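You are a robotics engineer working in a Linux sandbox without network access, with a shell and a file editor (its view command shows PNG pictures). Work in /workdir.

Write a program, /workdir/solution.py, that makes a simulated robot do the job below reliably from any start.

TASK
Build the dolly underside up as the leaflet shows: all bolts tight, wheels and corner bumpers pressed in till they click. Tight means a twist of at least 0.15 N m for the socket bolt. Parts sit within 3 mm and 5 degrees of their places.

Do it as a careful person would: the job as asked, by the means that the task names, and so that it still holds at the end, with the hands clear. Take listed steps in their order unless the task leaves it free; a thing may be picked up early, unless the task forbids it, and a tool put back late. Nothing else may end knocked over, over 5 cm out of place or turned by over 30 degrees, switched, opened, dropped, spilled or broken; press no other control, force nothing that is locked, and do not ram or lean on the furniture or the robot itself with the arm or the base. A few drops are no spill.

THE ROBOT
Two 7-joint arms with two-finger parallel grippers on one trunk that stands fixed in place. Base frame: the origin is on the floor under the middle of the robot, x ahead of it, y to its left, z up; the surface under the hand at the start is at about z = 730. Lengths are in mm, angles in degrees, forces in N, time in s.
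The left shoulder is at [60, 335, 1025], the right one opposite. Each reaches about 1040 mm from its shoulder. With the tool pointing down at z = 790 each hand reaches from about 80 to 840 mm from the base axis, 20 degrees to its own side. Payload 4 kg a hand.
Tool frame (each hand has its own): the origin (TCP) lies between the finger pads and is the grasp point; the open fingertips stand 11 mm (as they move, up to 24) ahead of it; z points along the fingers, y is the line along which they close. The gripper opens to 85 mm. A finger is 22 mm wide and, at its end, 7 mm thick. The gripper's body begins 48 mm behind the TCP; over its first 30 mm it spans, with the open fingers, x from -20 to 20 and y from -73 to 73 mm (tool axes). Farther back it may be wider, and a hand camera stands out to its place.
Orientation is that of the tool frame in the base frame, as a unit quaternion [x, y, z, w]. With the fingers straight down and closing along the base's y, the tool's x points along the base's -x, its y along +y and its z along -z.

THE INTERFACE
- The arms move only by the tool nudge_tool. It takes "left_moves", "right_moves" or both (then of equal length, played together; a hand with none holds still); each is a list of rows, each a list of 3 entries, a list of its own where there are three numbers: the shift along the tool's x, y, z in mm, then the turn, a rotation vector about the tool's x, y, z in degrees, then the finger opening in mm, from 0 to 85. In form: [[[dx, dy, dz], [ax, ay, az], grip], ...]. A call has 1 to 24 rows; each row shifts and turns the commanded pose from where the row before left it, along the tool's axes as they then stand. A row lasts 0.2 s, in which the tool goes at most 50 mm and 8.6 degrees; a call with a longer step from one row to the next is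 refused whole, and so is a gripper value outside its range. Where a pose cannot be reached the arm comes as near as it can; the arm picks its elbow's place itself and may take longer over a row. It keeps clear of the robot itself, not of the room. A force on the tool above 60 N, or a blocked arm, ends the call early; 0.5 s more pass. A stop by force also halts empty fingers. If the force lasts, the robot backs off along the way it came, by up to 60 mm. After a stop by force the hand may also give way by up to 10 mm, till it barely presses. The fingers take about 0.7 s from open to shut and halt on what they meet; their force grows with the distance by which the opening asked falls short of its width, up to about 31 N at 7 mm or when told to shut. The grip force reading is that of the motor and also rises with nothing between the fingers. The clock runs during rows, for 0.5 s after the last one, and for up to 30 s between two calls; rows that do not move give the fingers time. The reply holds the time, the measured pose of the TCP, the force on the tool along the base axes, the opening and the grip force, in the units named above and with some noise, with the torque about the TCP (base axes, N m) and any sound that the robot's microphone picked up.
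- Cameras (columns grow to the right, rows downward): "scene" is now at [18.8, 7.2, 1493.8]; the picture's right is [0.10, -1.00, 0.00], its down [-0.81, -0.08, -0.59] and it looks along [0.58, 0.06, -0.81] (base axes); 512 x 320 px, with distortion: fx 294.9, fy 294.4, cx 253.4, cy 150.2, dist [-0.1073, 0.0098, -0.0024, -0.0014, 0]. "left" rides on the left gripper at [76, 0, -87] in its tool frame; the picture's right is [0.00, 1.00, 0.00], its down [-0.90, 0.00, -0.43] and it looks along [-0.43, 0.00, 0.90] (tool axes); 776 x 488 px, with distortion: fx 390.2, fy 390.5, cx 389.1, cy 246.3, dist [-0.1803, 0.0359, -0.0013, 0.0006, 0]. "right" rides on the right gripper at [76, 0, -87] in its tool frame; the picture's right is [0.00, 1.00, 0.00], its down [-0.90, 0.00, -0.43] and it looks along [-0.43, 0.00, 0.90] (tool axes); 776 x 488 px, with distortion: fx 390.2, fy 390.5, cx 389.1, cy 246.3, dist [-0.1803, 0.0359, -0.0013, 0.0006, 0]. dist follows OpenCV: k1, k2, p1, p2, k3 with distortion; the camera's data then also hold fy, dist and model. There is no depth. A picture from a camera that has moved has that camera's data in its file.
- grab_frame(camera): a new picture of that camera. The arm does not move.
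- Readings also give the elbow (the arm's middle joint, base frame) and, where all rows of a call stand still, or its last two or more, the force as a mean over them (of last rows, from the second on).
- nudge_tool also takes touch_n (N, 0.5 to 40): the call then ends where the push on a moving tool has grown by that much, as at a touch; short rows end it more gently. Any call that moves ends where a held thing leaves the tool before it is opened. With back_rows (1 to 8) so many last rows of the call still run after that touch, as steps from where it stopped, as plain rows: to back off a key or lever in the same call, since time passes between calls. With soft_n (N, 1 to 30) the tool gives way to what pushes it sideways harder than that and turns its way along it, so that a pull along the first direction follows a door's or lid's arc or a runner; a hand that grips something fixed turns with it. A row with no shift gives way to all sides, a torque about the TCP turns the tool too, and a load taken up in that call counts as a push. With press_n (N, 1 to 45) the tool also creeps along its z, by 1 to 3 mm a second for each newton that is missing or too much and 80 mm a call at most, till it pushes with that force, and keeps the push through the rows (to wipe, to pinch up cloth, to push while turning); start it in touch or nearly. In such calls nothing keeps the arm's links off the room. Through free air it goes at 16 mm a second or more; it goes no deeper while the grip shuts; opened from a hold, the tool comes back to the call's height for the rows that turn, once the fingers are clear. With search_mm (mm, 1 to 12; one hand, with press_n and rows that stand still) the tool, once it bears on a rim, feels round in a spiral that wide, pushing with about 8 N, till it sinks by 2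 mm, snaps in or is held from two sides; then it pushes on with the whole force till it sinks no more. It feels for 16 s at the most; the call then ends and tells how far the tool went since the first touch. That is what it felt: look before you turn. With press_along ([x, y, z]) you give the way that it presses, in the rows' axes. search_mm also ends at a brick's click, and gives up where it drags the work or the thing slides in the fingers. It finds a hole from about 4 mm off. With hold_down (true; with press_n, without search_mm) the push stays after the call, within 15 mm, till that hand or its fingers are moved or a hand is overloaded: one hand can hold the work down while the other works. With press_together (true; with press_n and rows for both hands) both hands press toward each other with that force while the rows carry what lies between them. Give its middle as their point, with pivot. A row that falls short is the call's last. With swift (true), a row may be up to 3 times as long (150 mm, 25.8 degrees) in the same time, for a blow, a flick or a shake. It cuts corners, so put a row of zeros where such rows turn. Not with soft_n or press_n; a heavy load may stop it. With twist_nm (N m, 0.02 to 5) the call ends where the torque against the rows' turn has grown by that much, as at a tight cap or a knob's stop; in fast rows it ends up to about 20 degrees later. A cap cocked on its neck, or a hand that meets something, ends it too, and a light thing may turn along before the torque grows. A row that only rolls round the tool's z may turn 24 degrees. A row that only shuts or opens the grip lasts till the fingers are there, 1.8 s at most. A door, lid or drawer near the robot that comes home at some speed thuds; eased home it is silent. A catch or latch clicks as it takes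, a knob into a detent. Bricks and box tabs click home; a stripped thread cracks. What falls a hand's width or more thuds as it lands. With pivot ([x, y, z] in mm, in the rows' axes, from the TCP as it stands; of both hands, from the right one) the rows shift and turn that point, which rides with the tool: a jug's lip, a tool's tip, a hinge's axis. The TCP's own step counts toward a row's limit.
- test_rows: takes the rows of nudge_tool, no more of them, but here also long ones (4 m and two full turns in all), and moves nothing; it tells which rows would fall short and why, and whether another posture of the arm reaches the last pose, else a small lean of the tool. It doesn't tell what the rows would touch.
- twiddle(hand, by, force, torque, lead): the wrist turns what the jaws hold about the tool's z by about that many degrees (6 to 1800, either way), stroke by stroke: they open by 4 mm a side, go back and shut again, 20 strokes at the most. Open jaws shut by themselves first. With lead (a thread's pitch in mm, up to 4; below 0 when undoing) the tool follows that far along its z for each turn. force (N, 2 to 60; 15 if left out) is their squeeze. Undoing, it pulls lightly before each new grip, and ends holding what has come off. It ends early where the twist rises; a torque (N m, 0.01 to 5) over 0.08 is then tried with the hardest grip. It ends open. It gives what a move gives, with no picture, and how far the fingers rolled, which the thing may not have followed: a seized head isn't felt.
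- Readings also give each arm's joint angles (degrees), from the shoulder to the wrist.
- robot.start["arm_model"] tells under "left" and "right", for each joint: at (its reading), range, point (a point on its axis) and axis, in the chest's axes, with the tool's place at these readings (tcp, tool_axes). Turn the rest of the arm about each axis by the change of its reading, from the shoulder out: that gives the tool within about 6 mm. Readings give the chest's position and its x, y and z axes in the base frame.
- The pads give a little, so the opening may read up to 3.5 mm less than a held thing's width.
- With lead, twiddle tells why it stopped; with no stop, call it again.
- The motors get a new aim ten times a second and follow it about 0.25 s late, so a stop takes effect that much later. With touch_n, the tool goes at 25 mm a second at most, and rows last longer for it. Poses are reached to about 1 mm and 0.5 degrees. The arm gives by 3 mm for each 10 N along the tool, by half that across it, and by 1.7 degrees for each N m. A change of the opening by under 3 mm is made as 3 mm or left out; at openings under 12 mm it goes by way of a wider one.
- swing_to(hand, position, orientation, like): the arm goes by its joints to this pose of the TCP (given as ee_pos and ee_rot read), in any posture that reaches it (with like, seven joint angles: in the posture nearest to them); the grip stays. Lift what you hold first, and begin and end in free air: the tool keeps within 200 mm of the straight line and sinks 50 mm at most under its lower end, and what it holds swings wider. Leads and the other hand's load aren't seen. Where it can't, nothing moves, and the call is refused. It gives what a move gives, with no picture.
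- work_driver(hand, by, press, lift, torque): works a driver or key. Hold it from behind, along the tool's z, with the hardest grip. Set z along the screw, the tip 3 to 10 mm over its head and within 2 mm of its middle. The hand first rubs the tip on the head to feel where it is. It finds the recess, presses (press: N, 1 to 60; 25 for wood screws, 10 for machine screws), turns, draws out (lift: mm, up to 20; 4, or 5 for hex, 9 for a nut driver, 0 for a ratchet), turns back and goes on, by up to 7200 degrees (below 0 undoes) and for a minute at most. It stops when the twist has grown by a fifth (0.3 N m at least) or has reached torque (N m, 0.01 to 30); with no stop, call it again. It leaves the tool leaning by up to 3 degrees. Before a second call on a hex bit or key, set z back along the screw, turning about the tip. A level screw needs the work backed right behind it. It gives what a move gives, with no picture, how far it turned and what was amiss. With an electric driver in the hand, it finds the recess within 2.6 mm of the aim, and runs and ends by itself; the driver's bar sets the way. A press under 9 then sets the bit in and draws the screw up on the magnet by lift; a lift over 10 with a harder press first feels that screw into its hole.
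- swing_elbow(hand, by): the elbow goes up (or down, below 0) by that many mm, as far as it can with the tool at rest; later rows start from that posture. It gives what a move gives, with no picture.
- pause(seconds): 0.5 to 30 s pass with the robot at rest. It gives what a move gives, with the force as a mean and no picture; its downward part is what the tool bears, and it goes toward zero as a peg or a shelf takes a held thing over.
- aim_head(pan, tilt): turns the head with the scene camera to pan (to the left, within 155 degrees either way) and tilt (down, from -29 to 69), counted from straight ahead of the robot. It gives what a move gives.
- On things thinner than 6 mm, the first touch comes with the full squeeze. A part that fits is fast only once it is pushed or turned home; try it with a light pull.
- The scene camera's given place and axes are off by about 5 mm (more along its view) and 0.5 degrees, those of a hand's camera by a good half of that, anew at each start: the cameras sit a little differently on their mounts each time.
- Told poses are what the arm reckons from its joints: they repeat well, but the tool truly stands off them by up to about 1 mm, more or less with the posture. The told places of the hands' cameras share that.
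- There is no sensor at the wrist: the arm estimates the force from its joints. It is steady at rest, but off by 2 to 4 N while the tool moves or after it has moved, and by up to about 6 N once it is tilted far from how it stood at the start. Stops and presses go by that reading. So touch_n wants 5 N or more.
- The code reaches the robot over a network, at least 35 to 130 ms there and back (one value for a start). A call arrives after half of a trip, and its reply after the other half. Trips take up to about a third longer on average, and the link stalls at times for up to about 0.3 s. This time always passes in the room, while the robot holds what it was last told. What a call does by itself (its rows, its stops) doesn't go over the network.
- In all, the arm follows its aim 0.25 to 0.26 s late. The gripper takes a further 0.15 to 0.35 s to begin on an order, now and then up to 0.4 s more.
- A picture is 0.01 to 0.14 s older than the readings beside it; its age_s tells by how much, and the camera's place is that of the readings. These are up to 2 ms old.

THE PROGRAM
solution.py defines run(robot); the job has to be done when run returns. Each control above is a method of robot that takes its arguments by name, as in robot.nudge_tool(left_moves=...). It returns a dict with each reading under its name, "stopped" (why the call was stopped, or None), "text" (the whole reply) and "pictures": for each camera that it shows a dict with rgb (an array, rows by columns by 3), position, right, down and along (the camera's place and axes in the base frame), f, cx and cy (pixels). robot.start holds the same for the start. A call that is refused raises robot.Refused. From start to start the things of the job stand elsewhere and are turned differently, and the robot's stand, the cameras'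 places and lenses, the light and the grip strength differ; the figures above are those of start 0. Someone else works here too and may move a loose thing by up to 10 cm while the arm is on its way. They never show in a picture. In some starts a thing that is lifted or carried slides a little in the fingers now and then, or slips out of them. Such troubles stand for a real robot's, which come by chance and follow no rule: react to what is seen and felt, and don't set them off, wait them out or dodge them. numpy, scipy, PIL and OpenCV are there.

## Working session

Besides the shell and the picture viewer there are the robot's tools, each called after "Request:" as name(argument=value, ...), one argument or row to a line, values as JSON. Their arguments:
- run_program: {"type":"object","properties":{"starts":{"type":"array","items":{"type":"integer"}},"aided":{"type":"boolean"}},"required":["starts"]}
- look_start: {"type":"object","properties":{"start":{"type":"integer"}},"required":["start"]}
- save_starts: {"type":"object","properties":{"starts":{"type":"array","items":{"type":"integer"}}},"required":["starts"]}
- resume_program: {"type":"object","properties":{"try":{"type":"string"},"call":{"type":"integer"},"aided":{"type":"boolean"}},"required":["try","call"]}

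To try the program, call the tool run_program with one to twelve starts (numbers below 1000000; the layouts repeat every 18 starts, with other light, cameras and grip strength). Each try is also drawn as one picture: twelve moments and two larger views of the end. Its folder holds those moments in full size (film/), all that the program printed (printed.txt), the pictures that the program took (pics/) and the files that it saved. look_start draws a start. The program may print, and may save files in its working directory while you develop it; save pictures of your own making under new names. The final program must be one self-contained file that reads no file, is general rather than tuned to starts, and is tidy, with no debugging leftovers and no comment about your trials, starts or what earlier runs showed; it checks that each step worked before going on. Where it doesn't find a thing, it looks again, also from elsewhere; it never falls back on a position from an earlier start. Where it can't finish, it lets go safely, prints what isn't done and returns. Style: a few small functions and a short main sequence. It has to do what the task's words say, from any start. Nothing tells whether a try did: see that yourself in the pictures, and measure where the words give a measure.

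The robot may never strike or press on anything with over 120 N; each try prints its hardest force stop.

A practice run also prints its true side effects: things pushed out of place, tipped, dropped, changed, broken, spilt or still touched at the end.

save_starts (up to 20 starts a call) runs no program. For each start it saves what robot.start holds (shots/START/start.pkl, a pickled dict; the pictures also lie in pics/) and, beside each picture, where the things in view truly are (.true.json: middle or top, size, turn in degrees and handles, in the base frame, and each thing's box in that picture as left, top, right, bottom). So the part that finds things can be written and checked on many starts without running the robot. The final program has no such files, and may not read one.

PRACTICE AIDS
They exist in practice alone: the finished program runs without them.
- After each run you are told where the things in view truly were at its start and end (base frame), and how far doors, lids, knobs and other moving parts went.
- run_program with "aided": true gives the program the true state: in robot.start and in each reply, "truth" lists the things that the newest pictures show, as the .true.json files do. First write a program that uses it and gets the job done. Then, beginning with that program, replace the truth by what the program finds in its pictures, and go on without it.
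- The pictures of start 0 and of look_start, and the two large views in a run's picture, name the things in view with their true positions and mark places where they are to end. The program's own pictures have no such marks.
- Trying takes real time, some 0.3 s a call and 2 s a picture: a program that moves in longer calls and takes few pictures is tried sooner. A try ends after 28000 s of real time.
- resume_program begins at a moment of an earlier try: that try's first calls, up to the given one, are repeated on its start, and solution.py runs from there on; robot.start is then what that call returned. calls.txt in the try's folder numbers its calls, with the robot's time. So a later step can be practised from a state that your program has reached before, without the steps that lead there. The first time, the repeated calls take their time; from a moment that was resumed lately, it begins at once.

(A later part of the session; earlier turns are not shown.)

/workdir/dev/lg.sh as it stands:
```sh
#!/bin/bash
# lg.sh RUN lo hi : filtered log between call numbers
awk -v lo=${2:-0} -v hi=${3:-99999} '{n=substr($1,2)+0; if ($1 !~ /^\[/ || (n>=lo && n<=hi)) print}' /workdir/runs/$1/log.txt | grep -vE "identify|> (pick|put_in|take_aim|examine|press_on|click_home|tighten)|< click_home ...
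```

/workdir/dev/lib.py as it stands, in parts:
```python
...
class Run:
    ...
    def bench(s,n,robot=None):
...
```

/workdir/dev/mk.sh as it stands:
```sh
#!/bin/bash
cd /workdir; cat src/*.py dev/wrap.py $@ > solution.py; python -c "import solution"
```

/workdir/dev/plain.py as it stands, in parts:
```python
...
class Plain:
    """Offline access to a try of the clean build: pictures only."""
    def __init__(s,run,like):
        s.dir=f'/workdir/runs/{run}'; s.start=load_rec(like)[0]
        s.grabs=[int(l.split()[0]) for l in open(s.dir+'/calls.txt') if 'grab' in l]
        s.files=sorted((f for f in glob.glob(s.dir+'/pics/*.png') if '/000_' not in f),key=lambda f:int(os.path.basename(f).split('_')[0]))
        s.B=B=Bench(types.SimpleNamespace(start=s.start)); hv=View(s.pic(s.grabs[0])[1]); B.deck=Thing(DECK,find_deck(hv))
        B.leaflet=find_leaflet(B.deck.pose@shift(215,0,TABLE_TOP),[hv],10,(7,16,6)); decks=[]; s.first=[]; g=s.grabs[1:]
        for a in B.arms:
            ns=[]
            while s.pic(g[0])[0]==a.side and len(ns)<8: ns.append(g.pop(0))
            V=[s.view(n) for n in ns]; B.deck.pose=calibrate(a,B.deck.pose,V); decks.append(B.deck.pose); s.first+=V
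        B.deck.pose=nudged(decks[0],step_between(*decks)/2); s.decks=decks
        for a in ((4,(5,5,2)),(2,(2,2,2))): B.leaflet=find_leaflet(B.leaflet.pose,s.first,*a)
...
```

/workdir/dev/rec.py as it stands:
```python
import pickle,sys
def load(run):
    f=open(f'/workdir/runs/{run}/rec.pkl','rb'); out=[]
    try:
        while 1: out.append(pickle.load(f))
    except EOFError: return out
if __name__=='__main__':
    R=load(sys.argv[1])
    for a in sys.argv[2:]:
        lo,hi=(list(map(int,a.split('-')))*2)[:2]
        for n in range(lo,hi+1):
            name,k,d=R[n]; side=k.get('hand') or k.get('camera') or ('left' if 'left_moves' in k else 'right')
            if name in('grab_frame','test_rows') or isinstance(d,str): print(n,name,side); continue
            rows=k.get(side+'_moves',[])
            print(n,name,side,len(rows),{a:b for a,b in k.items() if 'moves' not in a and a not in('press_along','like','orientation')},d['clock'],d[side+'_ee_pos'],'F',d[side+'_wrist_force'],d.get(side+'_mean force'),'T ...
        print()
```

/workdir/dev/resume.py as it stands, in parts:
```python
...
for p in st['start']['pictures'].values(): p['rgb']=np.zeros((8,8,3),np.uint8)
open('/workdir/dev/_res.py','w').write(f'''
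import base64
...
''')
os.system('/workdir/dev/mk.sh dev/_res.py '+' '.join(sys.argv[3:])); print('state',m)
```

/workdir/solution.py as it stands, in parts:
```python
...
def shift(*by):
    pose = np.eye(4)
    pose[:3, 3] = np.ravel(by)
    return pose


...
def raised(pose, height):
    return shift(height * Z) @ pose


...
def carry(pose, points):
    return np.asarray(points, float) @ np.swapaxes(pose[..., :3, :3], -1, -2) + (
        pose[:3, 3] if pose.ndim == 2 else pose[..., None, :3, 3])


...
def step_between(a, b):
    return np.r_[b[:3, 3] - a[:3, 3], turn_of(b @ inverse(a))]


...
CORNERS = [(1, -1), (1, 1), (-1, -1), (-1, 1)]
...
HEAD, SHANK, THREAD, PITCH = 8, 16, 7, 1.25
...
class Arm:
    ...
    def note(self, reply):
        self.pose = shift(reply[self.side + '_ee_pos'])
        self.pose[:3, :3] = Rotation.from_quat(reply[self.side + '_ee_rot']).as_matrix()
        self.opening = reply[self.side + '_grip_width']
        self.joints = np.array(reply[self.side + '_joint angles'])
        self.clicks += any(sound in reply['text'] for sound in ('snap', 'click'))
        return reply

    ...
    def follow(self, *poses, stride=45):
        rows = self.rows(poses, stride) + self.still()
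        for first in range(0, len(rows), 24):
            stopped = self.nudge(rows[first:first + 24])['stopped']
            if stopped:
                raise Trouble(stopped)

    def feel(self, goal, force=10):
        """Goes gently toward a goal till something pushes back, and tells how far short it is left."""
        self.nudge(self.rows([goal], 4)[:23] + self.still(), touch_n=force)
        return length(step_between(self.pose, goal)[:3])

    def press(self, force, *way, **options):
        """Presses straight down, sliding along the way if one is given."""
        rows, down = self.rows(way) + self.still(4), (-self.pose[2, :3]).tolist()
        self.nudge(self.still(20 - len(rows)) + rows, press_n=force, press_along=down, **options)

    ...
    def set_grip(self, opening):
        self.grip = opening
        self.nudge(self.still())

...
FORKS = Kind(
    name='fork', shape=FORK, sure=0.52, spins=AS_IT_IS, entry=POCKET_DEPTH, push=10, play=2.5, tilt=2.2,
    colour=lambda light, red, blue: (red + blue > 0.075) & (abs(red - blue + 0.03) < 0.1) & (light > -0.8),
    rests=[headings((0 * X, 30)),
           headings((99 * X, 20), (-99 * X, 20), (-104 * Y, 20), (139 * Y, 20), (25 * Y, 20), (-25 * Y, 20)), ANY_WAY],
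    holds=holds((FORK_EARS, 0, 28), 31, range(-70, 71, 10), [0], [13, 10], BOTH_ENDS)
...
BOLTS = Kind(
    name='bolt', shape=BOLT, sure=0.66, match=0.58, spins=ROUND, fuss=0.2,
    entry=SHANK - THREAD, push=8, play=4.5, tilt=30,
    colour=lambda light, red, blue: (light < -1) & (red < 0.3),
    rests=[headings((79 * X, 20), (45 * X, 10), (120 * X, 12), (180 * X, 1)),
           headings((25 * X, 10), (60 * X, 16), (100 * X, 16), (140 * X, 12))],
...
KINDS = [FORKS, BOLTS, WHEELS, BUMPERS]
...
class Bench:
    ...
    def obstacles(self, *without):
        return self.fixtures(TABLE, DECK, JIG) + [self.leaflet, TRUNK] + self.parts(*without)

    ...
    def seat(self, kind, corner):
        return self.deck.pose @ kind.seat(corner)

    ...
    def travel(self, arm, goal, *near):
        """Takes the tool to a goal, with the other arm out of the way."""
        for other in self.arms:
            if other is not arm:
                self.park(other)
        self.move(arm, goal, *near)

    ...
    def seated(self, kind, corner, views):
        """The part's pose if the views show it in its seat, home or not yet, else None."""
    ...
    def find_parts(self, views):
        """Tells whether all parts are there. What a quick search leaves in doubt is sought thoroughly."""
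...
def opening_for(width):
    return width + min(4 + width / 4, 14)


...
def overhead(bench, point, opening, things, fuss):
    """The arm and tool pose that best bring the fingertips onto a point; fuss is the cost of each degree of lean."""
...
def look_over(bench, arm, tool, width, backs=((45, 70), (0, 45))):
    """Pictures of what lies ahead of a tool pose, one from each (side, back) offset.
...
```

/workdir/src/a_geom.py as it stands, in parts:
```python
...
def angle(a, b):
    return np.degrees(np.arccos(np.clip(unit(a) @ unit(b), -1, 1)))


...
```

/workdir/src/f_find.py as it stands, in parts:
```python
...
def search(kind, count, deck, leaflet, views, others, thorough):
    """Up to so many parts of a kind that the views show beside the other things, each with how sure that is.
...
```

```bash
cd /workdir; cat dev/lib.py; ls runs | tail -15; ls runs/031_start93; sed -n 240,300p runs/031_start93/calls.txt | cut -c1-260
```

```text
import pickle,glob,json,time,sys,types
for f in sorted(glob.glob('/workdir/src/*.py')): exec(compile(open(f).read(),f,'exec'))
np.set_printoptions(precision=2,suppress=True,linewidth=170)
MO={'left':shift(-.24,1.02,-3.2)@turn([-.16,.09,-.36]),'right':shift(2.5,2.16,2.5)@turn([-.2,.27,-.24])}
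def oldview(f):
    d=pickle.load(open(f,'rb')); p,R,w=d['pose']; T=shift(p); T[:3,:3]=R
    side,pic=list(d['pictures'].items())[0]
    told=frame(pic['position'],pic['along'],pic['down'])
    return View(pic,types.SimpleNamespace(lens_error=MO[side],lens=inverse(T)@told,opening=w))
def draw(v,items,size=600,pad=10,gamma=.7,dots=True):
    uvs=[v.outline(s,T,spacing=1.5)[1] for s,T in items]; a=np.vstack(uvs+[v.pixels(carry(items[0][1],items[0][0].middle))[None]])
    lo=np.clip(a.min(0)-pad,0,np.array(v.rgb.shape[1::-1])-20).astype(int); hi=np.clip(a.max(0)+pad,lo+10,v.rgb.shape[1::-1]).astype(int)
    scale=size/max(hi-lo)
    im=cv2.resize(v.rgb[lo[1]:hi[1],lo[0]:hi[0],::-1],None,fx=scale,fy=scale,interpolation=cv2.INTER_CUBIC)
    im=(255*(im/255.)**gamma).astype(np.uint8)
    if dots:
      for uv,c in zip(uvs,[(0,255,0),(255,0,255),(255,255,0),(0,0,255)]*9):
        for u in ((uv-lo+.5)*scale-.5): cv2.circle(im,tuple(np.round(u).astype(int)),1 if size>450 else 0,c,-1)
    return np.pad(im[:size,:size],((0,max(0,size-im.shape[0])),(0,max(0,size-im.shape[1])),(0,0)))
def sheet(ims,cols,out='/workdir/view/a.png'):
    ims=list(ims)+[np.zeros_like(ims[0])]*(-len(ims)%cols)
    cv2.imwrite(out,np.vstack([np.hstack(ims[i:i+cols]) for i in range(0,len(ims),cols)]))
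def load_survey(run):
    d=pickle.load(open(f'/workdir/runs/{run}/survey.pkl','rb')); rob=types.SimpleNamespace(start=d['start'])
    arms={s:Arm(rob,s) for s in ('left','right')}; V={}
    for tag,side,p,op,pose,j in d['views']:
        arms[side].opening=op; V[side,tag]=View(p,arms[side])
    return d,arms,V
NAMES={'castor fork':'fork','socket bolt':'bolt','castor wheel':'wheel','corner bumper':'bumper'}
def truth(s):
    out=[]
    for f in sorted(glob.glob(f'/workdir/shots/{s%18}/pics/*.true.json')):
        for t in json.load(open(f))['things']:
            if t['name'] in NAMES and not any(o[0]==NAMES[t['name']] and length(o[1]-t['centre'])<3 for o in out): out.append((NAMES[t['name']],np.array(t['centre']),t['yaw'],t['tilt']))
    return out
def survey(s,run='012'):
    import os
    d,arms,V=load_survey(f'{run}_start{s}'); f=f'/workdir/view/cal{run}_{s}.pkl'
    if not os.path.exists(f):
        D=find_deck(View(d['scene'])); ms=[]
        for side,a in arms.items(): D,m=calibrate(a,D,[v for (sd,t),v in V.items() if sd==side and t>=2]); ms.append((m,D[:3,3]))
        pickle.dump((D,{k:a.lens_error for k,a in arms.items()}),open(f,'wb')); print(s,ms)
    D,E=pickle.load(open(f,'rb'))
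    for (side,t),v in V.items(): v.pose=v.told@E[side]; v.key=side,t
    B=Bench(types.SimpleNamespace(start=d['start'])); B.deck=Thing(DECK,D)
    for a in B.arms: a.lens_error=E[a.side]
    for v in V.values():
        sp=carry(D,BARE_MAT); sp=sp[v.sees(sp)]; v.mat=np.median(v.logs(v.pixels(sp[None]))[0],0)
    return B,list(V.values())
S12=[0,1,2,3,4,5,6,7,8,9,10,15]
import os
sys.path.insert(0,'/workdir/dev')
from rec import load as load_rec
KN={k.name:k for k in KINDS}
class Run:
    """Offline access to a recorded try."""
    def __init__(s,run):
        s.dir=f'/workdir/runs/{run}'; s.R=load_rec(run); s.states=sorted(int(f.split('state')[-1][:-4]) for f in glob.glob(s.dir+'/state*.pkl'))
    def picture(s,n):
        side,p=list(s.R[n][2]['pictures'].items())[0]
        files=sorted((f for f in glob.glob(s.dir+'/pics/*.png') if '/000_' not in f),key=lambda f:int(os.path.basename(f).split('_')[0]))
        grabs=[i for i in range(1,len(s.R)) if s.R[i][0]=='grab_frame']
        return side,dict(p,rgb=cv2.imread(files[grabs.index(n)-len(grabs)])[:,:,::-1].copy())
    def reading(s,n):
        return next(s.R[i][2] for i in range(n,0,-1) if 'left_ee_pos' in s.R[i][2])
    def bench(s,n,robot=None):
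        st=pickle.load(open(f'{s.dir}/state{max([m for m in s.states if m<=n] or s.states[:1])}.pkl','rb'))
        B=Bench(robot or types.SimpleNamespace(start=s.R[0])); B.deck=Thing(DECK,st['deck'])
        B.loose=[Thing(KN[k].shape,p) for k,p in st['loose']]; B.fitted={(KN[k],c):Thing(KN[k].shape,p) for (k,c),p in st['fitted'].items()}; B.done={(KN[k],c) for k,c in st['done']}
        for a,x in zip(B.arms,st['arms']): a.lens,a.lens_error,a.mat,a.grip=x; a.note(s.reading(n))
        if 'leaflet' in st: B.leaflet=Thing(LEAFLET,st['leaflet'])
        else:
            if not hasattr(s,'leaflet'):
                s.leaflet=None; B0=s.bench(s.states[0]); V=[s.view(i,B0) for i in s.shots(4,s.states[0])[:16]]
                v=View(s.picture(next(i for i in range(1,len(s.R)) if s.R[i][0]=='grab_frame'))[1])
                L=find_leaflet(find_deck(v)@shift(215,0,TABLE_TOP),[v],10,(7,16,6))
                for a in ((4,(5,5,2)),(2,(2,2,2))): L=find_leaflet(L.pose,V,*a)
                s.leaflet=L
            B.leaflet=s.leaflet
        return B
    def view(s,n,B=None):
        B=B or s.bench(n); side,p=s.picture(n); a=B.arms[side=='right']; a.note(s.reading(n))
        a.robot=types.SimpleNamespace(grab_frame=lambda camera:{'pictures':{camera:p}}); v=B.look(a); v.key=n,side; return v
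    def shots(s,lo=0,hi=10**9): return [n for n in range(max(lo,1),min(hi+1,len(s.R))) if s.R[n][0]=='grab_frame' and s.R[n][1]['camera']!='scene']
    def views(s,lo,hi):
        B=s.bench(lo); return [s.view(n,B) for n in s.shots(lo,hi)]
def whole(v,items=(),scale=.66,rot=True):
    im=cv2.resize(v.rgb[:,:,::-1],None,fx=scale,fy=scale,interpolation=cv2.INTER_AREA if scale<1 else cv2.INTER_CUBIC)
    for (sh,T),c in zip(items,[(0,255,0)]*99):
        for u in v.outline(sh,T,spacing=3/scale)[1]: cv2.circle(im,tuple(np.round((u+.5)*scale-.5).astype(int)),0,c,-1)
    if rot: im=im[::-1,::-1].copy()
    cv2.putText(im,str(v.key),(5,18),0,.55,(0,255,255),2); return im
029_start84
029_start85
030_start74
031_start86
031_start87
031_start88
031_start89
031_start90
031_start91
031_start92
031_start93
031_start94
031_start95
031_start96
031_start97
calls.txt
film
film.png
pics
printed.txt
solution.py
240 548.6 s nudge_tool
241 550.4 s nudge_tool
242 550.5 s test_rows
243 554.0 s nudge_tool
244 554.1 s grab_frame
245 555.5 s nudge_tool
246 556.6 s nudge_tool
247 561.2 s nudge_tool
248 562.6 s nudge_tool
249 563.6 s nudge_tool
250 564.1 s test_rows
251 567.2 s nudge_tool
252 567.2 s grab_frame
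253 567.4 s test_rows
254 568.5 s nudge_tool
255 568.6 s grab_frame
256 569.1 s test_rows
257 570.5 s nudge_tool
258 572.0 s nudge_tool
259 573.2 s nudge_tool
260 574.6 s nudge_tool
261 575.7 s nudge_tool
262 642.8 s twiddle
263 643.8 s nudge_tool
264 643.9 s test_rows
265 649.2 s nudge_tool
266 650.6 s nudge_tool
267 650.7 s grab_frame
268 650.8 s test_rows
269 652.0 s nudge_tool
270 652.0 s grab_frame
271 652.5 s test_rows
272 653.7 s nudge_tool
273 655.1 s nudge_tool
274 656.5 s nudge_tool
275 719.1 s twiddle
276 720.0 s nudge_tool
277 720.2 s test_rows
278 725.5 s nudge_tool
279 726.9 s nudge_tool
280 726.9 s grab_frame
281 727.1 s test_rows
282 728.2 s nudge_tool
283 728.3 s grab_frame
284 728.8 s test_rows
285 730.0 s nudge_tool
286 731.6 s nudge_tool
287 732.7 s nudge_tool
288 795.3 s twiddle
289 796.2 s nudge_tool
290 796.3 s test_rows
291 801.7 s nudge_tool
292 803.1 s nudge_tool
293 803.1 s grab_frame
294 803.2 s test_rows
295 804.4 s nudge_tool
296 804.5 s grab_frame
297 805.0 s test_rows
298 806.1 s nudge_tool
299 807.5 s nudge_tool
300 808.9 s nudge_tool
```

```bash
cd /workdir; sed -n 300,345p runs/031_start86/calls.txt | cut -c1-260; cat runs/031_start86/printed.txt | head -40; cat runs/031_start93/printed.txt | head -20; nproc
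```

```text
300 801.8 s nudge_tool
301 803.6 s nudge_tool
302 803.8 s grab_frame
303 803.9 s test_rows
304 805.2 s nudge_tool
305 805.3 s grab_frame
306 807.8 s test_rows
307 809.2 s nudge_tool
308 811.7 s nudge_tool
309 813.1 s nudge_tool
310 814.5 s nudge_tool
311 816.3 s nudge_tool
312 816.5 s test_rows
313 820.7 s nudge_tool
314 820.9 s grab_frame
315 821.5 s test_rows
316 822.7 s nudge_tool
317 822.8 s grab_frame
318 824.2 s nudge_tool
319 825.4 s nudge_tool
320 830.0 s nudge_tool
321 833.9 s nudge_tool
322 840.7 s nudge_tool
323 841.8 s nudge_tool
324 841.9 s test_rows
325 843.1 s nudge_tool
326 843.2 s grab_frame
327 846.9 s nudge_tool
328 847.4 s test_rows
329 849.8 s nudge_tool
330 852.1 s nudge_tool
331 853.4 s nudge_tool
332 854.5 s nudge_tool
333 854.7 s test_rows
334 860.5 s nudge_tool
335 868.9 s swing_to
336 869.0 s test_rows
337 871.2 s nudge_tool
338 871.4 s grab_frame
339 871.5 s test_rows
340 873.3 s nudge_tool
341 873.5 s grab_frame
342 873.6 s test_rows
343 875.8 s nudge_tool
344 875.9 s grab_frame
345 876.1 s test_rows
bolt at corner (-1, -1): the deck is not where it was
bolt at corner (-1, -1): the fork does not go in
fork at corner (-1, -1): the deck is not where it was
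fork at corner (-1, -1): the deck is not where it was
fork at corner (-1, -1): the deck is not where it was
fork at corner (-1, -1): the deck is not where it was
fork at corner (-1, -1): the deck is not where it was
fork at corner (-1, -1): the deck is not where it was
fork at corner (-1, -1): the deck is not where it was
fork at corner (-1, -1): the deck is not where it was
Not done: fork at corner (-1, -1), fork at corner (-1, 1), bolt at corner (-1, -1), bolt at corner (-1, 1), wheel at corner (1, -1), wheel at corner (1, 1), wheel at corner (-1, -1), wheel at corner (-1, 1), bumper at corner (1, -1), bumper at corner (1, 1), bumper at corner (-1, -1), bumper at corner (-1, 1)
bolt at corner (1, 1): the bolt does not get tight
bolt at corner (1, 1): the bolt does not get tight
bolt at corner (1, 1): the bolt does not get tight
bolt at corner (1, 1): the bolt does not get tight
bolt at corner (1, 1): the bolt does not get tight
bolt at corner (1, 1): the bolt does not get tight
bolt at corner (1, 1): the bolt does not get tight
bolt at corner (1, 1): the bolt does not get tight
Not done: bolt at corner (1, 1), bolt at corner (-1, -1), bolt at corner (-1, 1), wheel at corner (1, -1), wheel at corner (1, 1), wheel at corner (-1, -1), wheel at corner (-1, 1), bumper at corner (1, -1), bumper at corner (1, 1), bumper at corner (-1, -1), bumper at corner (-1, 1)
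2
```

```bash
cd /workdir; cat > dev/presume.py <<'EOF'
# presume.py RUN LIKE NBOLTS_DONE FITTED(0/1) [extra.py]: resume state for a try of the clean build
import sys
exec(open('/workdir/dev/plain.py').read())
import base64
run,like,nb,ft=sys.argv[1],sys.argv[2],int(sys.argv[3]),int(sys.argv[4]); f=f'/workdir/view/st_{run}.pkl'
if not os.path.exists(f):
    P=Plain(run,like); B=P.B; B.find_parts(P.first); nm=lambda t: next(k.name for k in KINDS if k.shape is t.shape)
    start=pickle.load(open(f'/workdir/shots/{run.split("start")[1]}/start.pkl','rb')); start.pop('truth',None)
    for p in start['pictures'].values(): p['rgb']=np.zeros((8,8,3),np.uint8)
    pickle.dump(dict(deck=B.deck.pose,leaflet=B.leaflet.pose,loose=[(nm(t),t.pose) for t in B.loose],arms=[(a.lens,a.lens_error,a.mat,85) for a in B.arms],start=start),open(f,'wb'))
st=pickle.load(open(f,'rb')); D=st['deck']
st['loose']=[x for x in st['loose'] if x[0]!='fork']
st['fitted']={('fork',c):D@FORKS.seat(c) for c in CORNERS}
for c in CORNERS[:nb]: st['fitted']['bolt',c]=raised(D@BOLTS.seat(c),-THREAD)
st['done']=set(st['fitted'])
if ft: st['fitted']['bolt',CORNERS[nb]]=D@BOLTS.seat(CORNERS[nb])
src=open('/workdir/dev/resume.py').read(); tpl=src[src.index("open('/workdir/dev/_res.py'"):src.index("os.system(")]
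exec(tpl)
os.system('/workdir/dev/mk.sh dev/_res.py '+' '.join(sys.argv[5:]))
EOF
cat > dev/x2.py <<'EOF'

def tell(B, tag, r):
    print(tag, 'pos', r['right_ee_pos'], 'F', r['right_wrist_force'], 'w', r['right_grip_width'], 'stopped', r['stopped'], '|', ' | '.join(l for l in r['text'].split('\n') if l and not l.startswith(('clock', 'left_', 'right_', 'left joints', 'right joints', 'chest', 'head pan'))))
def build(bench):
    corner=(1,1); bolt = bench.fitted[BOLTS, corner]
    plate = bench.seat(BOLTS, corner)[:3, 3] - THREAD * Z
    arm, tool = overhead(bench, plate + 3 * Z, 13, bench.obstacles(bolt), 3)
    def see():
        seen = bench.seated(BOLTS, corner, look_over(bench, arm, tool, 13, [(40, 45), (0, 25)]))
        print('seen', step_between(bench.seat(BOLTS, corner), seen)); return seen
    def get(seen):
        head, foot = carry(seen, [HEAD / 2 * Z, -THREAD * Z])
        grip = shift(*(head - plate)[:2], np.clip(seen[2, 3] - plate[2], 0, 4) - 1.4) @ tool
        bench.travel(arm, raised(grip, 20), bolt); arm.feel(raised(grip, 8)); arm.feel(grip); return grip
    get(see())
    tell(bench, 'fwd', arm.note(bench.robot.twiddle(hand=arm.side, by=200, force=20, torque=0.25, lead=PITCH)))
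    tell(bench, 'undo', arm.note(bench.robot.twiddle(hand=arm.side, by=-150, force=20, lead=-PITCH)))
    if arm.opening < 15:
        arm.grip = 0
        print('short', arm.feel(raised(arm.pose, THREAD + 4), 8), arm.opening)
        arm.press(8); print('pressed', arm.pose[:3, 3] - tool[:3, 3])
    arm.set_grip(opening_for(13)); arm.follow(raised(arm.pose, 25))
    get(see())
    tell(bench, 'fwd', arm.note(bench.robot.twiddle(hand=arm.side, by=1800, force=20, torque=0.25, lead=PITCH)))
    arm.grip = opening_for(13); arm.follow(raised(arm.pose, 25)); see()
def free_hands(bench): pass
EOF
python dev/presume.py 031_start93 029_start85 1 1 dev/x2.py; tail -3 solution.py
```

```text
    tell(bench, 'fwd', arm.note(bench.robot.twiddle(hand=arm.side, by=1800, force=20, torque=0.25, lead=PITCH)))
    arm.grip = opening_for(13); arm.follow(raised(arm.pose, 25)); see()
def free_hands(bench): pass
```

```bash
cd /workdir; sed -i "s|s.start=load_rec(like)\[0\]|f=f'/workdir/shots/{run.split(\"start\")[1]}/start.pkl'; s.start=pickle.load(open(f,'rb')) if os.path.exists(f) else load_rec(like)[0]|" dev/plain.py; rm view/st_031_start93.pkl; python dev/presume.py 031_start93 029_start85 1 1 dev/x2.py
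```

```text
(no output)
```

Request:
resume_program(
  try="031_start93",
  call=263,
)

```text
start 93: the program ran to its end; ended at 774 s after 33 calls; force stops 0; side effects: none; picture: runs/033_start93/film.png
truly, at the start (base frame, mm): castor fork middle [364.0, -29.0, 764.0], turned 143.0 degrees; castor fork middle [393.0, 255.0, 764.0], turned -32.0 degrees; castor fork middle [632.0, 223.0, 764.0], turned 14.0 degrees; castor fork middle [642.0, 300.0, 764.0], turned 165.0 degrees; socket bolt middle [358.0, -108.0, 747.0], turned 43.0 degrees; castor wheel middle [340.0, 460.0, 749.0], turned -16.0 degrees; corner bumper middle [381.0, -455.0, 748.0], turned 119.0 degrees; socket bolt middle [374.0, -386.0, 747.0], turned 98.0 degrees; castor wheel middle [442.0, 462.0, 754.0], turned 107.0 degrees; corner bumper middle [366.0, -322.0, 750.0], turned 101.0 degrees; socket bolt middle [348.0, 61.0, 747.0], turned 175.0 degrees; castor wheel middle [548.0, 460.0, 749.0], turned 93.0 degrees; corner bumper middle [589.0, -434.0, 750.0], turned -51.0 degrees; socket bolt middle [345.0, -274.0, 747.0], turned 175.0 degrees; castor wheel middle [690.0, 416.0, 749.0], turned -2.0 degrees; corner bumper middle [518.0, -403.0, 750.0], turned -132.0 degrees
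truly, at the end (base frame, mm): castor fork middle [478.0, 86.0, 777.0], turned -90.0 degrees; castor fork middle [594.0, -85.0, 777.0], turned 90.0 degrees; castor fork middle [594.0, 86.0, 777.0], turned -90.0 degrees; castor fork middle [478.0, -86.0, 777.0], turned 90.0 degrees; socket bolt middle [594.0, -59.0, 756.0], turned 74.0 degrees; castor wheel middle [340.0, 462.0, 748.0], turned -16.0 degrees; corner bumper middle [381.0, -457.0, 747.0], turned 114.0 degrees; socket bolt middle [374.0, -386.0, 747.0], turned 98.0 degrees; castor wheel middle [442.0, 462.0, 748.0], turned 105.0 degrees; corner bumper middle [366.0, -322.0, 750.0], turned 101.0 degrees; socket bolt middle [594.0, 59.0, 760.0], turned 142.0 degrees; castor wheel middle [548.0, 462.0, 748.0], turned 94.0 degrees; corner bumper middle [589.0, -434.0, 750.0], turned -51.0 degrees; socket bolt middle [346.0, -274.0, 747.0], turned 175.0 degrees; castor wheel middle [692.0, 416.0, 748.0], turned -2.0 degrees; corner bumper middle [518.0, -403.0, 750.0], turned -132.0 degrees
seen [ 1.   1.5 -7.2 -0.6 -0.3  0.1]
fwd pos [592.4, 60.8, 786.4] F [1.5, -0.8, 0.7] w 18.5 stopped None | fingers rolled: 200.0 | strokes: 2
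undo pos [591.9, 60.4, 786.8] F [1.2, -0.8, -0.7] w 18.5 stopped None | fingers rolled: -150.0 | strokes: 2
seen [ 1.3  1.5 -0.1 -0.4 -0.8  0.4]
fwd pos [593.6, 59.6, 787.4] F [0.8, 1.0, 0.6] w 19.6 stopped None | fingers rolled: 950.0 | strokes: 6
seen [ 1.3  0.7 -2.4  0.1 -0.8 -0.1]
Not done: bolt at corner (1, 1), bolt at corner (-1, -1), bolt at corner (-1, 1), wheel at corner (1, -1), wheel at corner (1, 1), wheel at corner (-1, -1), wheel at corner (-1, 1), bumper at corner (1, -1), bumper at corner (1, 1), bumper at corner (-1, -1), bumper at corner (-1, 1)
clock 774 calls 33 cpu 4 real 295
```

```bash
cd /workdir; python - <<'EOF'
exec(open('/workdir/dev/lib.py').read())
R=load_rec('033_start93')
for r in R[1:]:
    if r[0]=='twiddle': print({k:v for k,v in r[2].items() if not k.startswith(('left','right','chest','text'))})
import collections
rows=[]
for d in sorted(glob.glob('/workdir/runs/02[5-9]_start*')):
    try: L=open(d+'/log.txt').read().split('\n')
    except: continue
    for i,l in enumerate(L):
        if '< seated bolt True' in l:
            v=[float(x) for x in l.split('[')[2].split(']')[0].split()]
            if np.hypot(v[3],v[4])>10: print(d[-11:],l[:90]); print('\n'.join('      '+x[:170] for x in L[i+1:i+6] if 'twiddle' in x or 'seated' in x))
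EOF
```

```text
{'stopped': None, 'clock': 672.2, 'head pan, tilt': [-0.9, 59.0], 'fingers rolled': 200.0, 'strokes': 2, 'pictures': {}}
{'stopped': None, 'clock': 684.3, 'head pan, tilt': [-0.9, 59.0], 'fingers rolled': -150.0, 'strokes': 2, 'pictures': {}}
{'stopped': None, 'clock': 768.7, 'head pan, tilt': [-0.9, 59.0], 'fingers rolled': 950.0, 'strokes': 6, 'pictures': {}}
```

```bash
cd /workdir; cat > dev/x2.py <<'EOF'

def tell(B, tag, r):
    print(tag, 'pos', r['right_ee_pos'], 'F', r['right_wrist_force'], 'w', r['right_grip_width'], 'stopped', r['stopped'], '|', ' | '.join(l for l in r['text'].split('\n') if l and not l.startswith(('clock', 'left_', 'right_', 'left joints', 'right joints', 'chest', 'head pan'))))
def build(bench):
    corner=(1,1); bolt = bench.fitted[BOLTS, corner]
    plate = bench.seat(BOLTS, corner)[:3, 3] - THREAD * Z
    arm, tool = overhead(bench, plate + 3 * Z, 13, bench.obstacles(bolt), 3)
    def see():
        seen = bench.seated(BOLTS, corner, look_over(bench, arm, tool, 13, [(40, 45), (0, 25)]))
        print('seen', step_between(bench.seat(BOLTS, corner), seen)); return seen
    def get(seen):
        head, foot = carry(seen, [HEAD / 2 * Z, -THREAD * Z])
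        grip = shift(*(head - plate)[:2], np.clip(seen[2, 3] - plate[2], 0, 4) - 1.4) @ tool
        bench.travel(arm, raised(grip, 20), bolt); arm.feel(raised(grip, 8)); arm.feel(grip)
        if angle(seen[:3, 2], Z) > 10:
            arm.set_grip(0)
            arm.feel(shift(*(foot - head)[:2], 0) @ grip); print('straight', arm.pose[:3, 3] - tool[:3, 3], arm.opening)
            arm.press(8); print('pressed', arm.pose[:3, 3] - tool[:3, 3])
    get(see())
    arm.set_grip(opening_for(13)); arm.follow(raised(arm.pose, 25))
    get(see())
    tell(bench, 'fwd', arm.note(bench.robot.twiddle(hand=arm.side, by=360, force=20, torque=0.25, lead=PITCH)))
    arm.grip = opening_for(13); arm.follow(raised(arm.pose, 25)); see()
def free_hands(bench): pass
EOF
python dev/presume.py 031_start93 029_start85 1 1 dev/x2.py
```

```text
(no output)
```

Request:
resume_program(
  try="031_start93",
  call=249,
)

```text
start 93: the program ran to its end; ended at 622 s after 35 calls; force stops 0; side effects: none; picture: runs/034_start93/film.png
truly, at the start (base frame, mm): castor fork middle [364.0, -29.0, 764.0], turned 143.0 degrees; castor fork middle [393.0, 255.0, 764.0], turned -32.0 degrees; castor fork middle [632.0, 223.0, 764.0], turned 14.0 degrees; castor fork middle [642.0, 300.0, 764.0], turned 165.0 degrees; socket bolt middle [358.0, -108.0, 747.0], turned 43.0 degrees; castor wheel middle [340.0, 460.0, 749.0], turned -16.0 degrees; corner bumper middle [381.0, -455.0, 748.0], turned 119.0 degrees; socket bolt middle [374.0, -386.0, 747.0], turned 98.0 degrees; castor wheel middle [442.0, 462.0, 754.0], turned 107.0 degrees; corner bumper middle [366.0, -322.0, 750.0], turned 101.0 degrees; socket bolt middle [348.0, 61.0, 747.0], turned 175.0 degrees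; castor wheel middle [548.0, 460.0, 749.0], turned 93.0 degrees; corner bumper middle [589.0, -434.0, 750.0], turned -51.0 degrees; socket bolt middle [345.0, -274.0, 747.0], turned 175.0 degrees; castor wheel middle [690.0, 416.0, 749.0], turned -2.0 degrees; corner bumper middle [518.0, -403.0, 750.0], turned -132.0 degrees
truly, at the end (base frame, mm): castor fork middle [478.0, 85.0, 777.0], turned -90.0 degrees; castor fork middle [594.0, -86.0, 777.0], turned 90.0 degrees; castor fork middle [594.0, 86.0, 777.0], turned -90.0 degrees; castor fork middle [478.0, -87.0, 777.0], turned 90.0 degrees; socket bolt middle [593.0, -60.0, 756.0], turned 74.0 degrees; castor wheel middle [340.0, 461.0, 748.0], turned -16.0 degrees; corner bumper middle [381.0, -456.0, 747.0], turned 116.0 degrees; socket bolt middle [374.0, -386.0, 747.0], turned 98.0 degrees; castor wheel middle [442.0, 461.0, 748.0], turned 105.0 degrees; corner bumper middle [366.0, -322.0, 750.0], turned 101.0 degrees; socket bolt middle [593.0, 59.0, 756.0], turned -151.0 degrees; castor wheel middle [548.0, 462.0, 748.0], turned 94.0 degrees; corner bumper middle [589.0, -434.0, 750.0], turned -51.0 degrees; socket bolt middle [346.0, -274.0, 747.0], turned 175.0 degrees; castor wheel middle [692.0, 416.0, 748.0], turned -2.0 degrees; corner bumper middle [518.0, -403.0, 750.0], turned -132.0 degrees
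seen [  1.6   3.7   0.6 -20.7 -18.6 -88.8]
straight [2.1 3.2 4.1] 12.9
pressed [ 2.7  3.5 -1.9]
seen [ 0.7 -0.1 -7.1 -0.1  0.3  0.1]
fwd pos [592.5, 59.3, 786.6] F [0.4, -1.3, 1.3] w 18.5 stopped None | fingers rolled: 360.0 | strokes: 3
seen [-0.3 -0.4 -6.6 -0.1 -0.1  0.4]
Not done: bolt at corner (1, 1), bolt at corner (-1, -1), bolt at corner (-1, 1), wheel at corner (1, -1), wheel at corner (1, 1), wheel at corner (-1, -1), wheel at corner (-1, 1), bumper at corner (1, -1), bumper at corner (1, 1), bumper at corner (-1, -1), bumper at corner (-1, 1)
clock 622 calls 35 cpu 4 real 151
```

```bash
cd /workdir; python - <<'EOF'
import glob,re,numpy as np,collections
np.set_printoptions(precision=1,suppress=True)
num=lambda s:np.array([float(x) for x in s.replace(',',' ').split()])
st=collections.defaultdict(list)
for d in sorted(glob.glob('/workdir/runs/02[0-9]_start*')):
    try: L=open(d+'/log.txt').read().split('\n')
    except: continue
    kind=None
    for i,l in enumerate(L):
        m=re.search(r'> put_in Plan\(.* tilt (\d+)>(\d+) w(\d+).*\) (\w+) ',l)
        if m: kind=m[4]; lean=m[2]; w=m[3]
        if '< take_aim' in l and kind:
            rel=num(l.split('[')[2].split(']')[0]); seq=[]
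            for x in L[i+1:i+12]:
                if "'press_n'" in x:
                    p=num(x.split('}')[1].split('[')[1].split(']')[0])-rel; seq.append((round(np.hypot(*p[:2]),1),round(p[2],1),'snap' if 'snap' in x or 'click' in x else ''))
                elif '> ' in x[:22] or 'TROUBLE' in x: break
            st[kind].append((d[-11:],l[:10],lean,w,seq))
for k,v in st.items():
    print(k,len(v)); n=2 if k=='fork' else 1
    z=np.array([s[-1][-1][1] for s in v if s[-1]]); print(' last z pct',np.percentile(z,[0,1,10,50,90,99,100]))
    for s in v:
        if len(s[-1])>n and k!='fork': print('   ',s[0],s[1],s[2],s[3],[(float(a),float(b),c) for a,b,c in s[4]])
EOF
```

```text
fork 279
 last z pct [-25.4  -1.9  -1.3  -0.2   0.6   5.2  19.6]
bolt 206
 last z pct [-1.5 -0.8  0.2  1.5  2.8  3.8  4.2]
    022_start37 [196 318]  65 13 [(1.4, 9.7, ''), (4.6, 1.9, '')]
    022_start40 [180 269]  65 13 [(1.1, 10.3, ''), (2.6, 1.8, '')]
    022_start49 [192 301]  65 13 [(0.5, 9.5, ''), (1.3, 1.0, '')]
    /023_start4 [349 500]  65 13 [(0.7, 9.7, ''), (1.2, 1.3, '')]
    026_start54 [320 796]  65 13 [(0.4, 4.7, ''), (2.2, 1.3, '')]
    026_start55 [441 868]  65 13 [(1.0, 5.3, ''), (2.1, 1.2, '')]
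    026_start56 [213 329]  65 13 [(1.5, 4.6, ''), (2.3, 1.0, '')]
    026_start56 [282 601]  65 13 [(0.2, 10.6, ''), (0.7, 4.2, '')]
    026_start57 [321 656]  65 13 [(0.4, 6.6, ''), (0.4, 2.4, '')]
    026_start62 [258 402]  65 13 [(1.8, 10.1, ''), (1.1, 2.2, '')]
    026_start63 [248 568]  65 13 [(0.9, 10.7, ''), (3.9, 2.0, '')]
    026_start64 [184 287]  65 13 [(0.8, 9.9, ''), (0.7, 1.3, '')]
    028_start67 [322 842]  65 13 [(0.6, 9.7, ''), (2.2, 1.8, '')]
    028_start68 [248 379]  65 13 [(0.4, 5.2, ''), (0.7, 0.6, '')]
    028_start68 [411 986]  65 13 [(0.2, 5.0, ''), (1.9, 0.9, '')]
    028_start69 [183 284]  65 13 [(0.7, 9.7, ''), (4.1, 1.7, '')]
    028_start69 [311 819]  65 13 [(0.4, 10.5, ''), (1.3, 2.2, '')]
    029_start57 [181 291]  65 13 [(1.1, 11.2, ''), (3.1, 3.0, '')]
    029_start68 [328 872]  65 13 [(1.0, 9.5, ''), (1.5, 0.9, '')]
    029_start81 [187 291]  65 13 [(0.7, 9.1, ''), (2.2, 0.4, '')]
wheel 202
 last z pct [-1.7 -1.4 -0.6  0.2  1.5 13.9 15.4]
    022_start37 [450 1321] 60 50 [(0.9, 34.9, ''), (3.5, 15.4, '')]
    022_start40 [615 1581] 30 50 [(1.1, 34.5, ''), (4.6, 14.2, '')]
    022_start40 [623 1597] 30 50 [(0.7, 34.4, ''), (5.2, 14.0, '')]
    022_start52 [591 1606] 45 50 [(0.8, 33.5, ''), (2.0, 0.3, '')]
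    026_start54 [475 1340] 45 50 [(0.1, 11.0, ''), (0.6, 1.1, '')]
    026_start54 [547 1465] 45 50 [(0.9, 33.8, ''), (2.5, 0.1, '')]
    026_start58 [567 1581] 30 50 [(1.3, 33.6, ''), (3.6, 0.4, '')]
    026_start58 [640 1711] 30 50 [(0.8, 32.8, ''), (5.0, 13.3, ''), (3.3, -0.4, '')]
    026_start60 [567 1506] 60 50 [(0.9, 35.3, ''), (2.2, 1.8, 'snap')]
    026_start61 [494 1413] 30 50 [(1.9, 34.6, ''), (3.0, 0.8, '')]
    026_start63 [471 1386] 30 50 [(1.8, 35.6, ''), (6.2, 15.3, ''), (4.5, 1.2, '')]
    028_start70 [620 1553] 30 50 [(1.1, 34.5, ''), (3.3, 1.0, '')]
    028_start75 [523 1405] 30 50 [(1.3, 33.5, ''), (5.4, 13.3, ''), (3.9, 0.5, '')]
    028_start76 [653 1625] 30 50 [(0.3, 36.1, ''), (3.3, 2.2, '')]
    029_start57 [442 1282] 30 50 [(1.4, 34.2, ''), (4.6, 14.8, ''), (2.2, 1.6, '')]
    029_start78 [840 1832] 45 50 [(1.6, 33.2, ''), (5.8, 13.3, ''), (3.7, -0.2, '')]
    029_start80 [591 1544] 30 50 [(2.1, 35.0, ''), (4.0, 1.1, '')]
    029_start83 [827 1807] 30 50 [(0.9, 34.3, ''), (3.2, 1.1, '')]
bumper 191
 last z pct [-8.2 -6.6 -5.1  0.1  3.1  6.3  7.9]
    022_start37 [701 1693] 0 34 [(1.0, 18.1, ''), (3.6, 4.6, '')]
    022_start38 [791 1833] 15 34 [(1.1, 16.7, ''), (3.9, 3.3, '')]
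    022_start40 [770 1799] 0 34 [(3.4, 8.1, ''), (15.3, 0.2, '')]
    022_start47 [699 1810] 0 34 [(2.7, 8.2, ''), (0.6, 1.3, '')]
```

```bash
cd /workdir; grep -h "search_mm" runs/02[0-9]_start*/log.txt | sed 's/.* w [0-9.]* //' | sed 's/[0-9.-]\+/N/g' | sort | uniq -c | sort -rn | cut -c1-250; for s in 026_start54:320 026_start55:441 026_start56:282 026_start57:321 028_start68:248; do W=230 dev/lg.sh ${s%:*} $((${s#*:}-4)) $((${s#*:}+12)) | grep -E "held|press_n|seated"; done; python - <<'EOF'
import glob,sys
sys.path.insert(0,'/workdir/dev'); from rec import load
import collections; c=collections.Counter()
for d in sorted(glob.glob('/workdir/runs/029_start*')):
    for r in load(d.split('/')[-1])[1:]:
        if r[0]=='twiddle': c[(str(r[2]['stopped'])[:60],'fingers rolled' in r[2])]+=1
print(c)
EOF
```

```text
     32 the left tool went since the first touch: [N, N, N]
     31 the left tool went since the first touch: [N, N, N] | stopped in row N (left hand): it sank and bears again, or is held from two sides; the commanded pose is now the measured one
     12 the right tool went since the first touch: [N, N, N] | stopped in row N (right hand): it sank and bears again, or is held from two sides; the commanded pose is now the measured one
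      8 the right tool went since the first touch: [N, N, N]
      3 the left tool went since the first touch: [N, N, N] | stops so far: N | stopped in row N (left hand): it sank and bears again, or is held from two sides; the commanded pose is now the measured one
      1 the left tool went since the first touch: [N, N, N] | heard: snap | stopped in row N (left hand): it sank and bears again, or is held from two sides; the commanded pose is now the measured one
[320 796] held bolt 0.87 0.87 [0. -0.2 -0.1 -0. -0.4 -0. ]
[323 804] left {'press_n': 8} [535.8, 6.2, 786.9] F [-2.0, 1.7, 8.3] w 12.7 
[324 813] left {'press_n': 8, 'search_mm': 3} [536.5, 7.9, 783.5] F [-1.0, 0.4, -1.9] w 12.7 went: [0.6, 1.7, -3.6] | stop: it sank and bears again, or is held from two sides; the commanded pose is now the measured one
[332 819] < seated bolt True 2 0.83 [0.8 -27.5 -11.6 -0.1 0.3 -0.2] 0.83 0.78 0.49 0.51 0.55 0.59 0.54 0.39 0.40 0.39 0.46 0.21
[441 868] held bolt 0.88 0.88 [0.9 -0.3 -0. 0.2 -2.2 0.4]
[444 875] left {'press_n': 8} [732.3, 145.8, 786.3] F [-3.1, -1.2, 8.0] w 12.8 
[445 885] left {'press_n': 8, 'search_mm': 3} [729.5, 145.3, 782.2] F [-2.0, -0.5, 2.8] w 12.8 went: [-2.8, -0.3, -4.4] | stop: it sank and bears again, or is held from two sides; the commanded pose is now the measured one
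[453 892] < seated bolt True 2 0.81 [0.9 0.4 0.7 -0.6 0.1 0.3] 0.77 0.81 0.54 0.50 0.25 0.32 0.38 0.54 0.46 0.44 0.48 0.43
[279 599] held bolt 0.85 0.85 [-0.2 -0.4 1.8 0.3 -3.4 0.5]
[282 601] held bolt 0.78 0.83 [0.5 0. -0.4 0.2 1.4 0.6]
[285 608] left {'press_n': 8} [729.0, 145.6, 793.2] F [-1.1, 1.7, 8.3] w 11.7 
[286 624] left {'press_n': 8, 'search_mm': 3} [728.5, 145.9, 786.8] F [-0.6, -0.4, 7.6] w 11.2 went: [-0.5, 0.2, -6.4]
[294 632] < seated bolt False 2 0.66 [1.6 26.5 -11. 0.2 -0.2 0. ] 0.66 0.66 0.32 0.25 0.36 0.24 0.33 0.32 0.36 0.30 0.35 0.41 0.32
[321 656] held bolt 0.86 0.87 [0.9 0.5 -0.5 0.1 0.3 0.1]
[324 663] right {'press_n': 8} [582.9, 43.7, 787.9] F [-0.3, 1.5, 6.1] w 12.8 
[325 670] right {'press_n': 8, 'search_mm': 3} [583.1, 43.2, 783.7] F [-0.5, 2.5, 5.3] w 12.8 went: [-0.4, -0.4, -0.3] | stop: it sank and bears again, or is held from two sides; the commanded pose is now the measured one
[333 678] < seated bolt True 2 0.86 [-0.5 0.4 2. -0.5 0.1 0.4] 0.73 0.86 0.50 0.39 0.51 0.63 0.61 0.46 0.23 0.44 0.43 0.43
[248 379] held bolt 0.84 0.84 [0.6 0.1 -0.4 -0. -0.3 -0. ]
[251 386] left {'press_n': 8} [598.0, 6.8, 790.3] F [0.6, -0.5, 7.3] w 12.7 
[252 398] left {'press_n': 8, 'search_mm': 3} [597.1, 7.4, 785.7] F [1.6, -1.7, 1.1] w 12.7 went: [-1.0, 0.7, -4.5] | stop: it sank and bears again, or is held from two sides; the commanded pose is now the measured one
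[260 406] < seated bolt True 2 0.84 [1. -28.9 -11.9 -0.3 0.1 -0.2] 0.84 0.83 0.54 0.56 0.46 0.38 0.27 0.27 0.31 0.52 0.48 0.41
Counter({('None', True): 104, ('the twist at the wrist rose to the torque asked for', True): 48, ('it turns too hard, or the strokes slip, at about 0.21 N m', True): 1})
```

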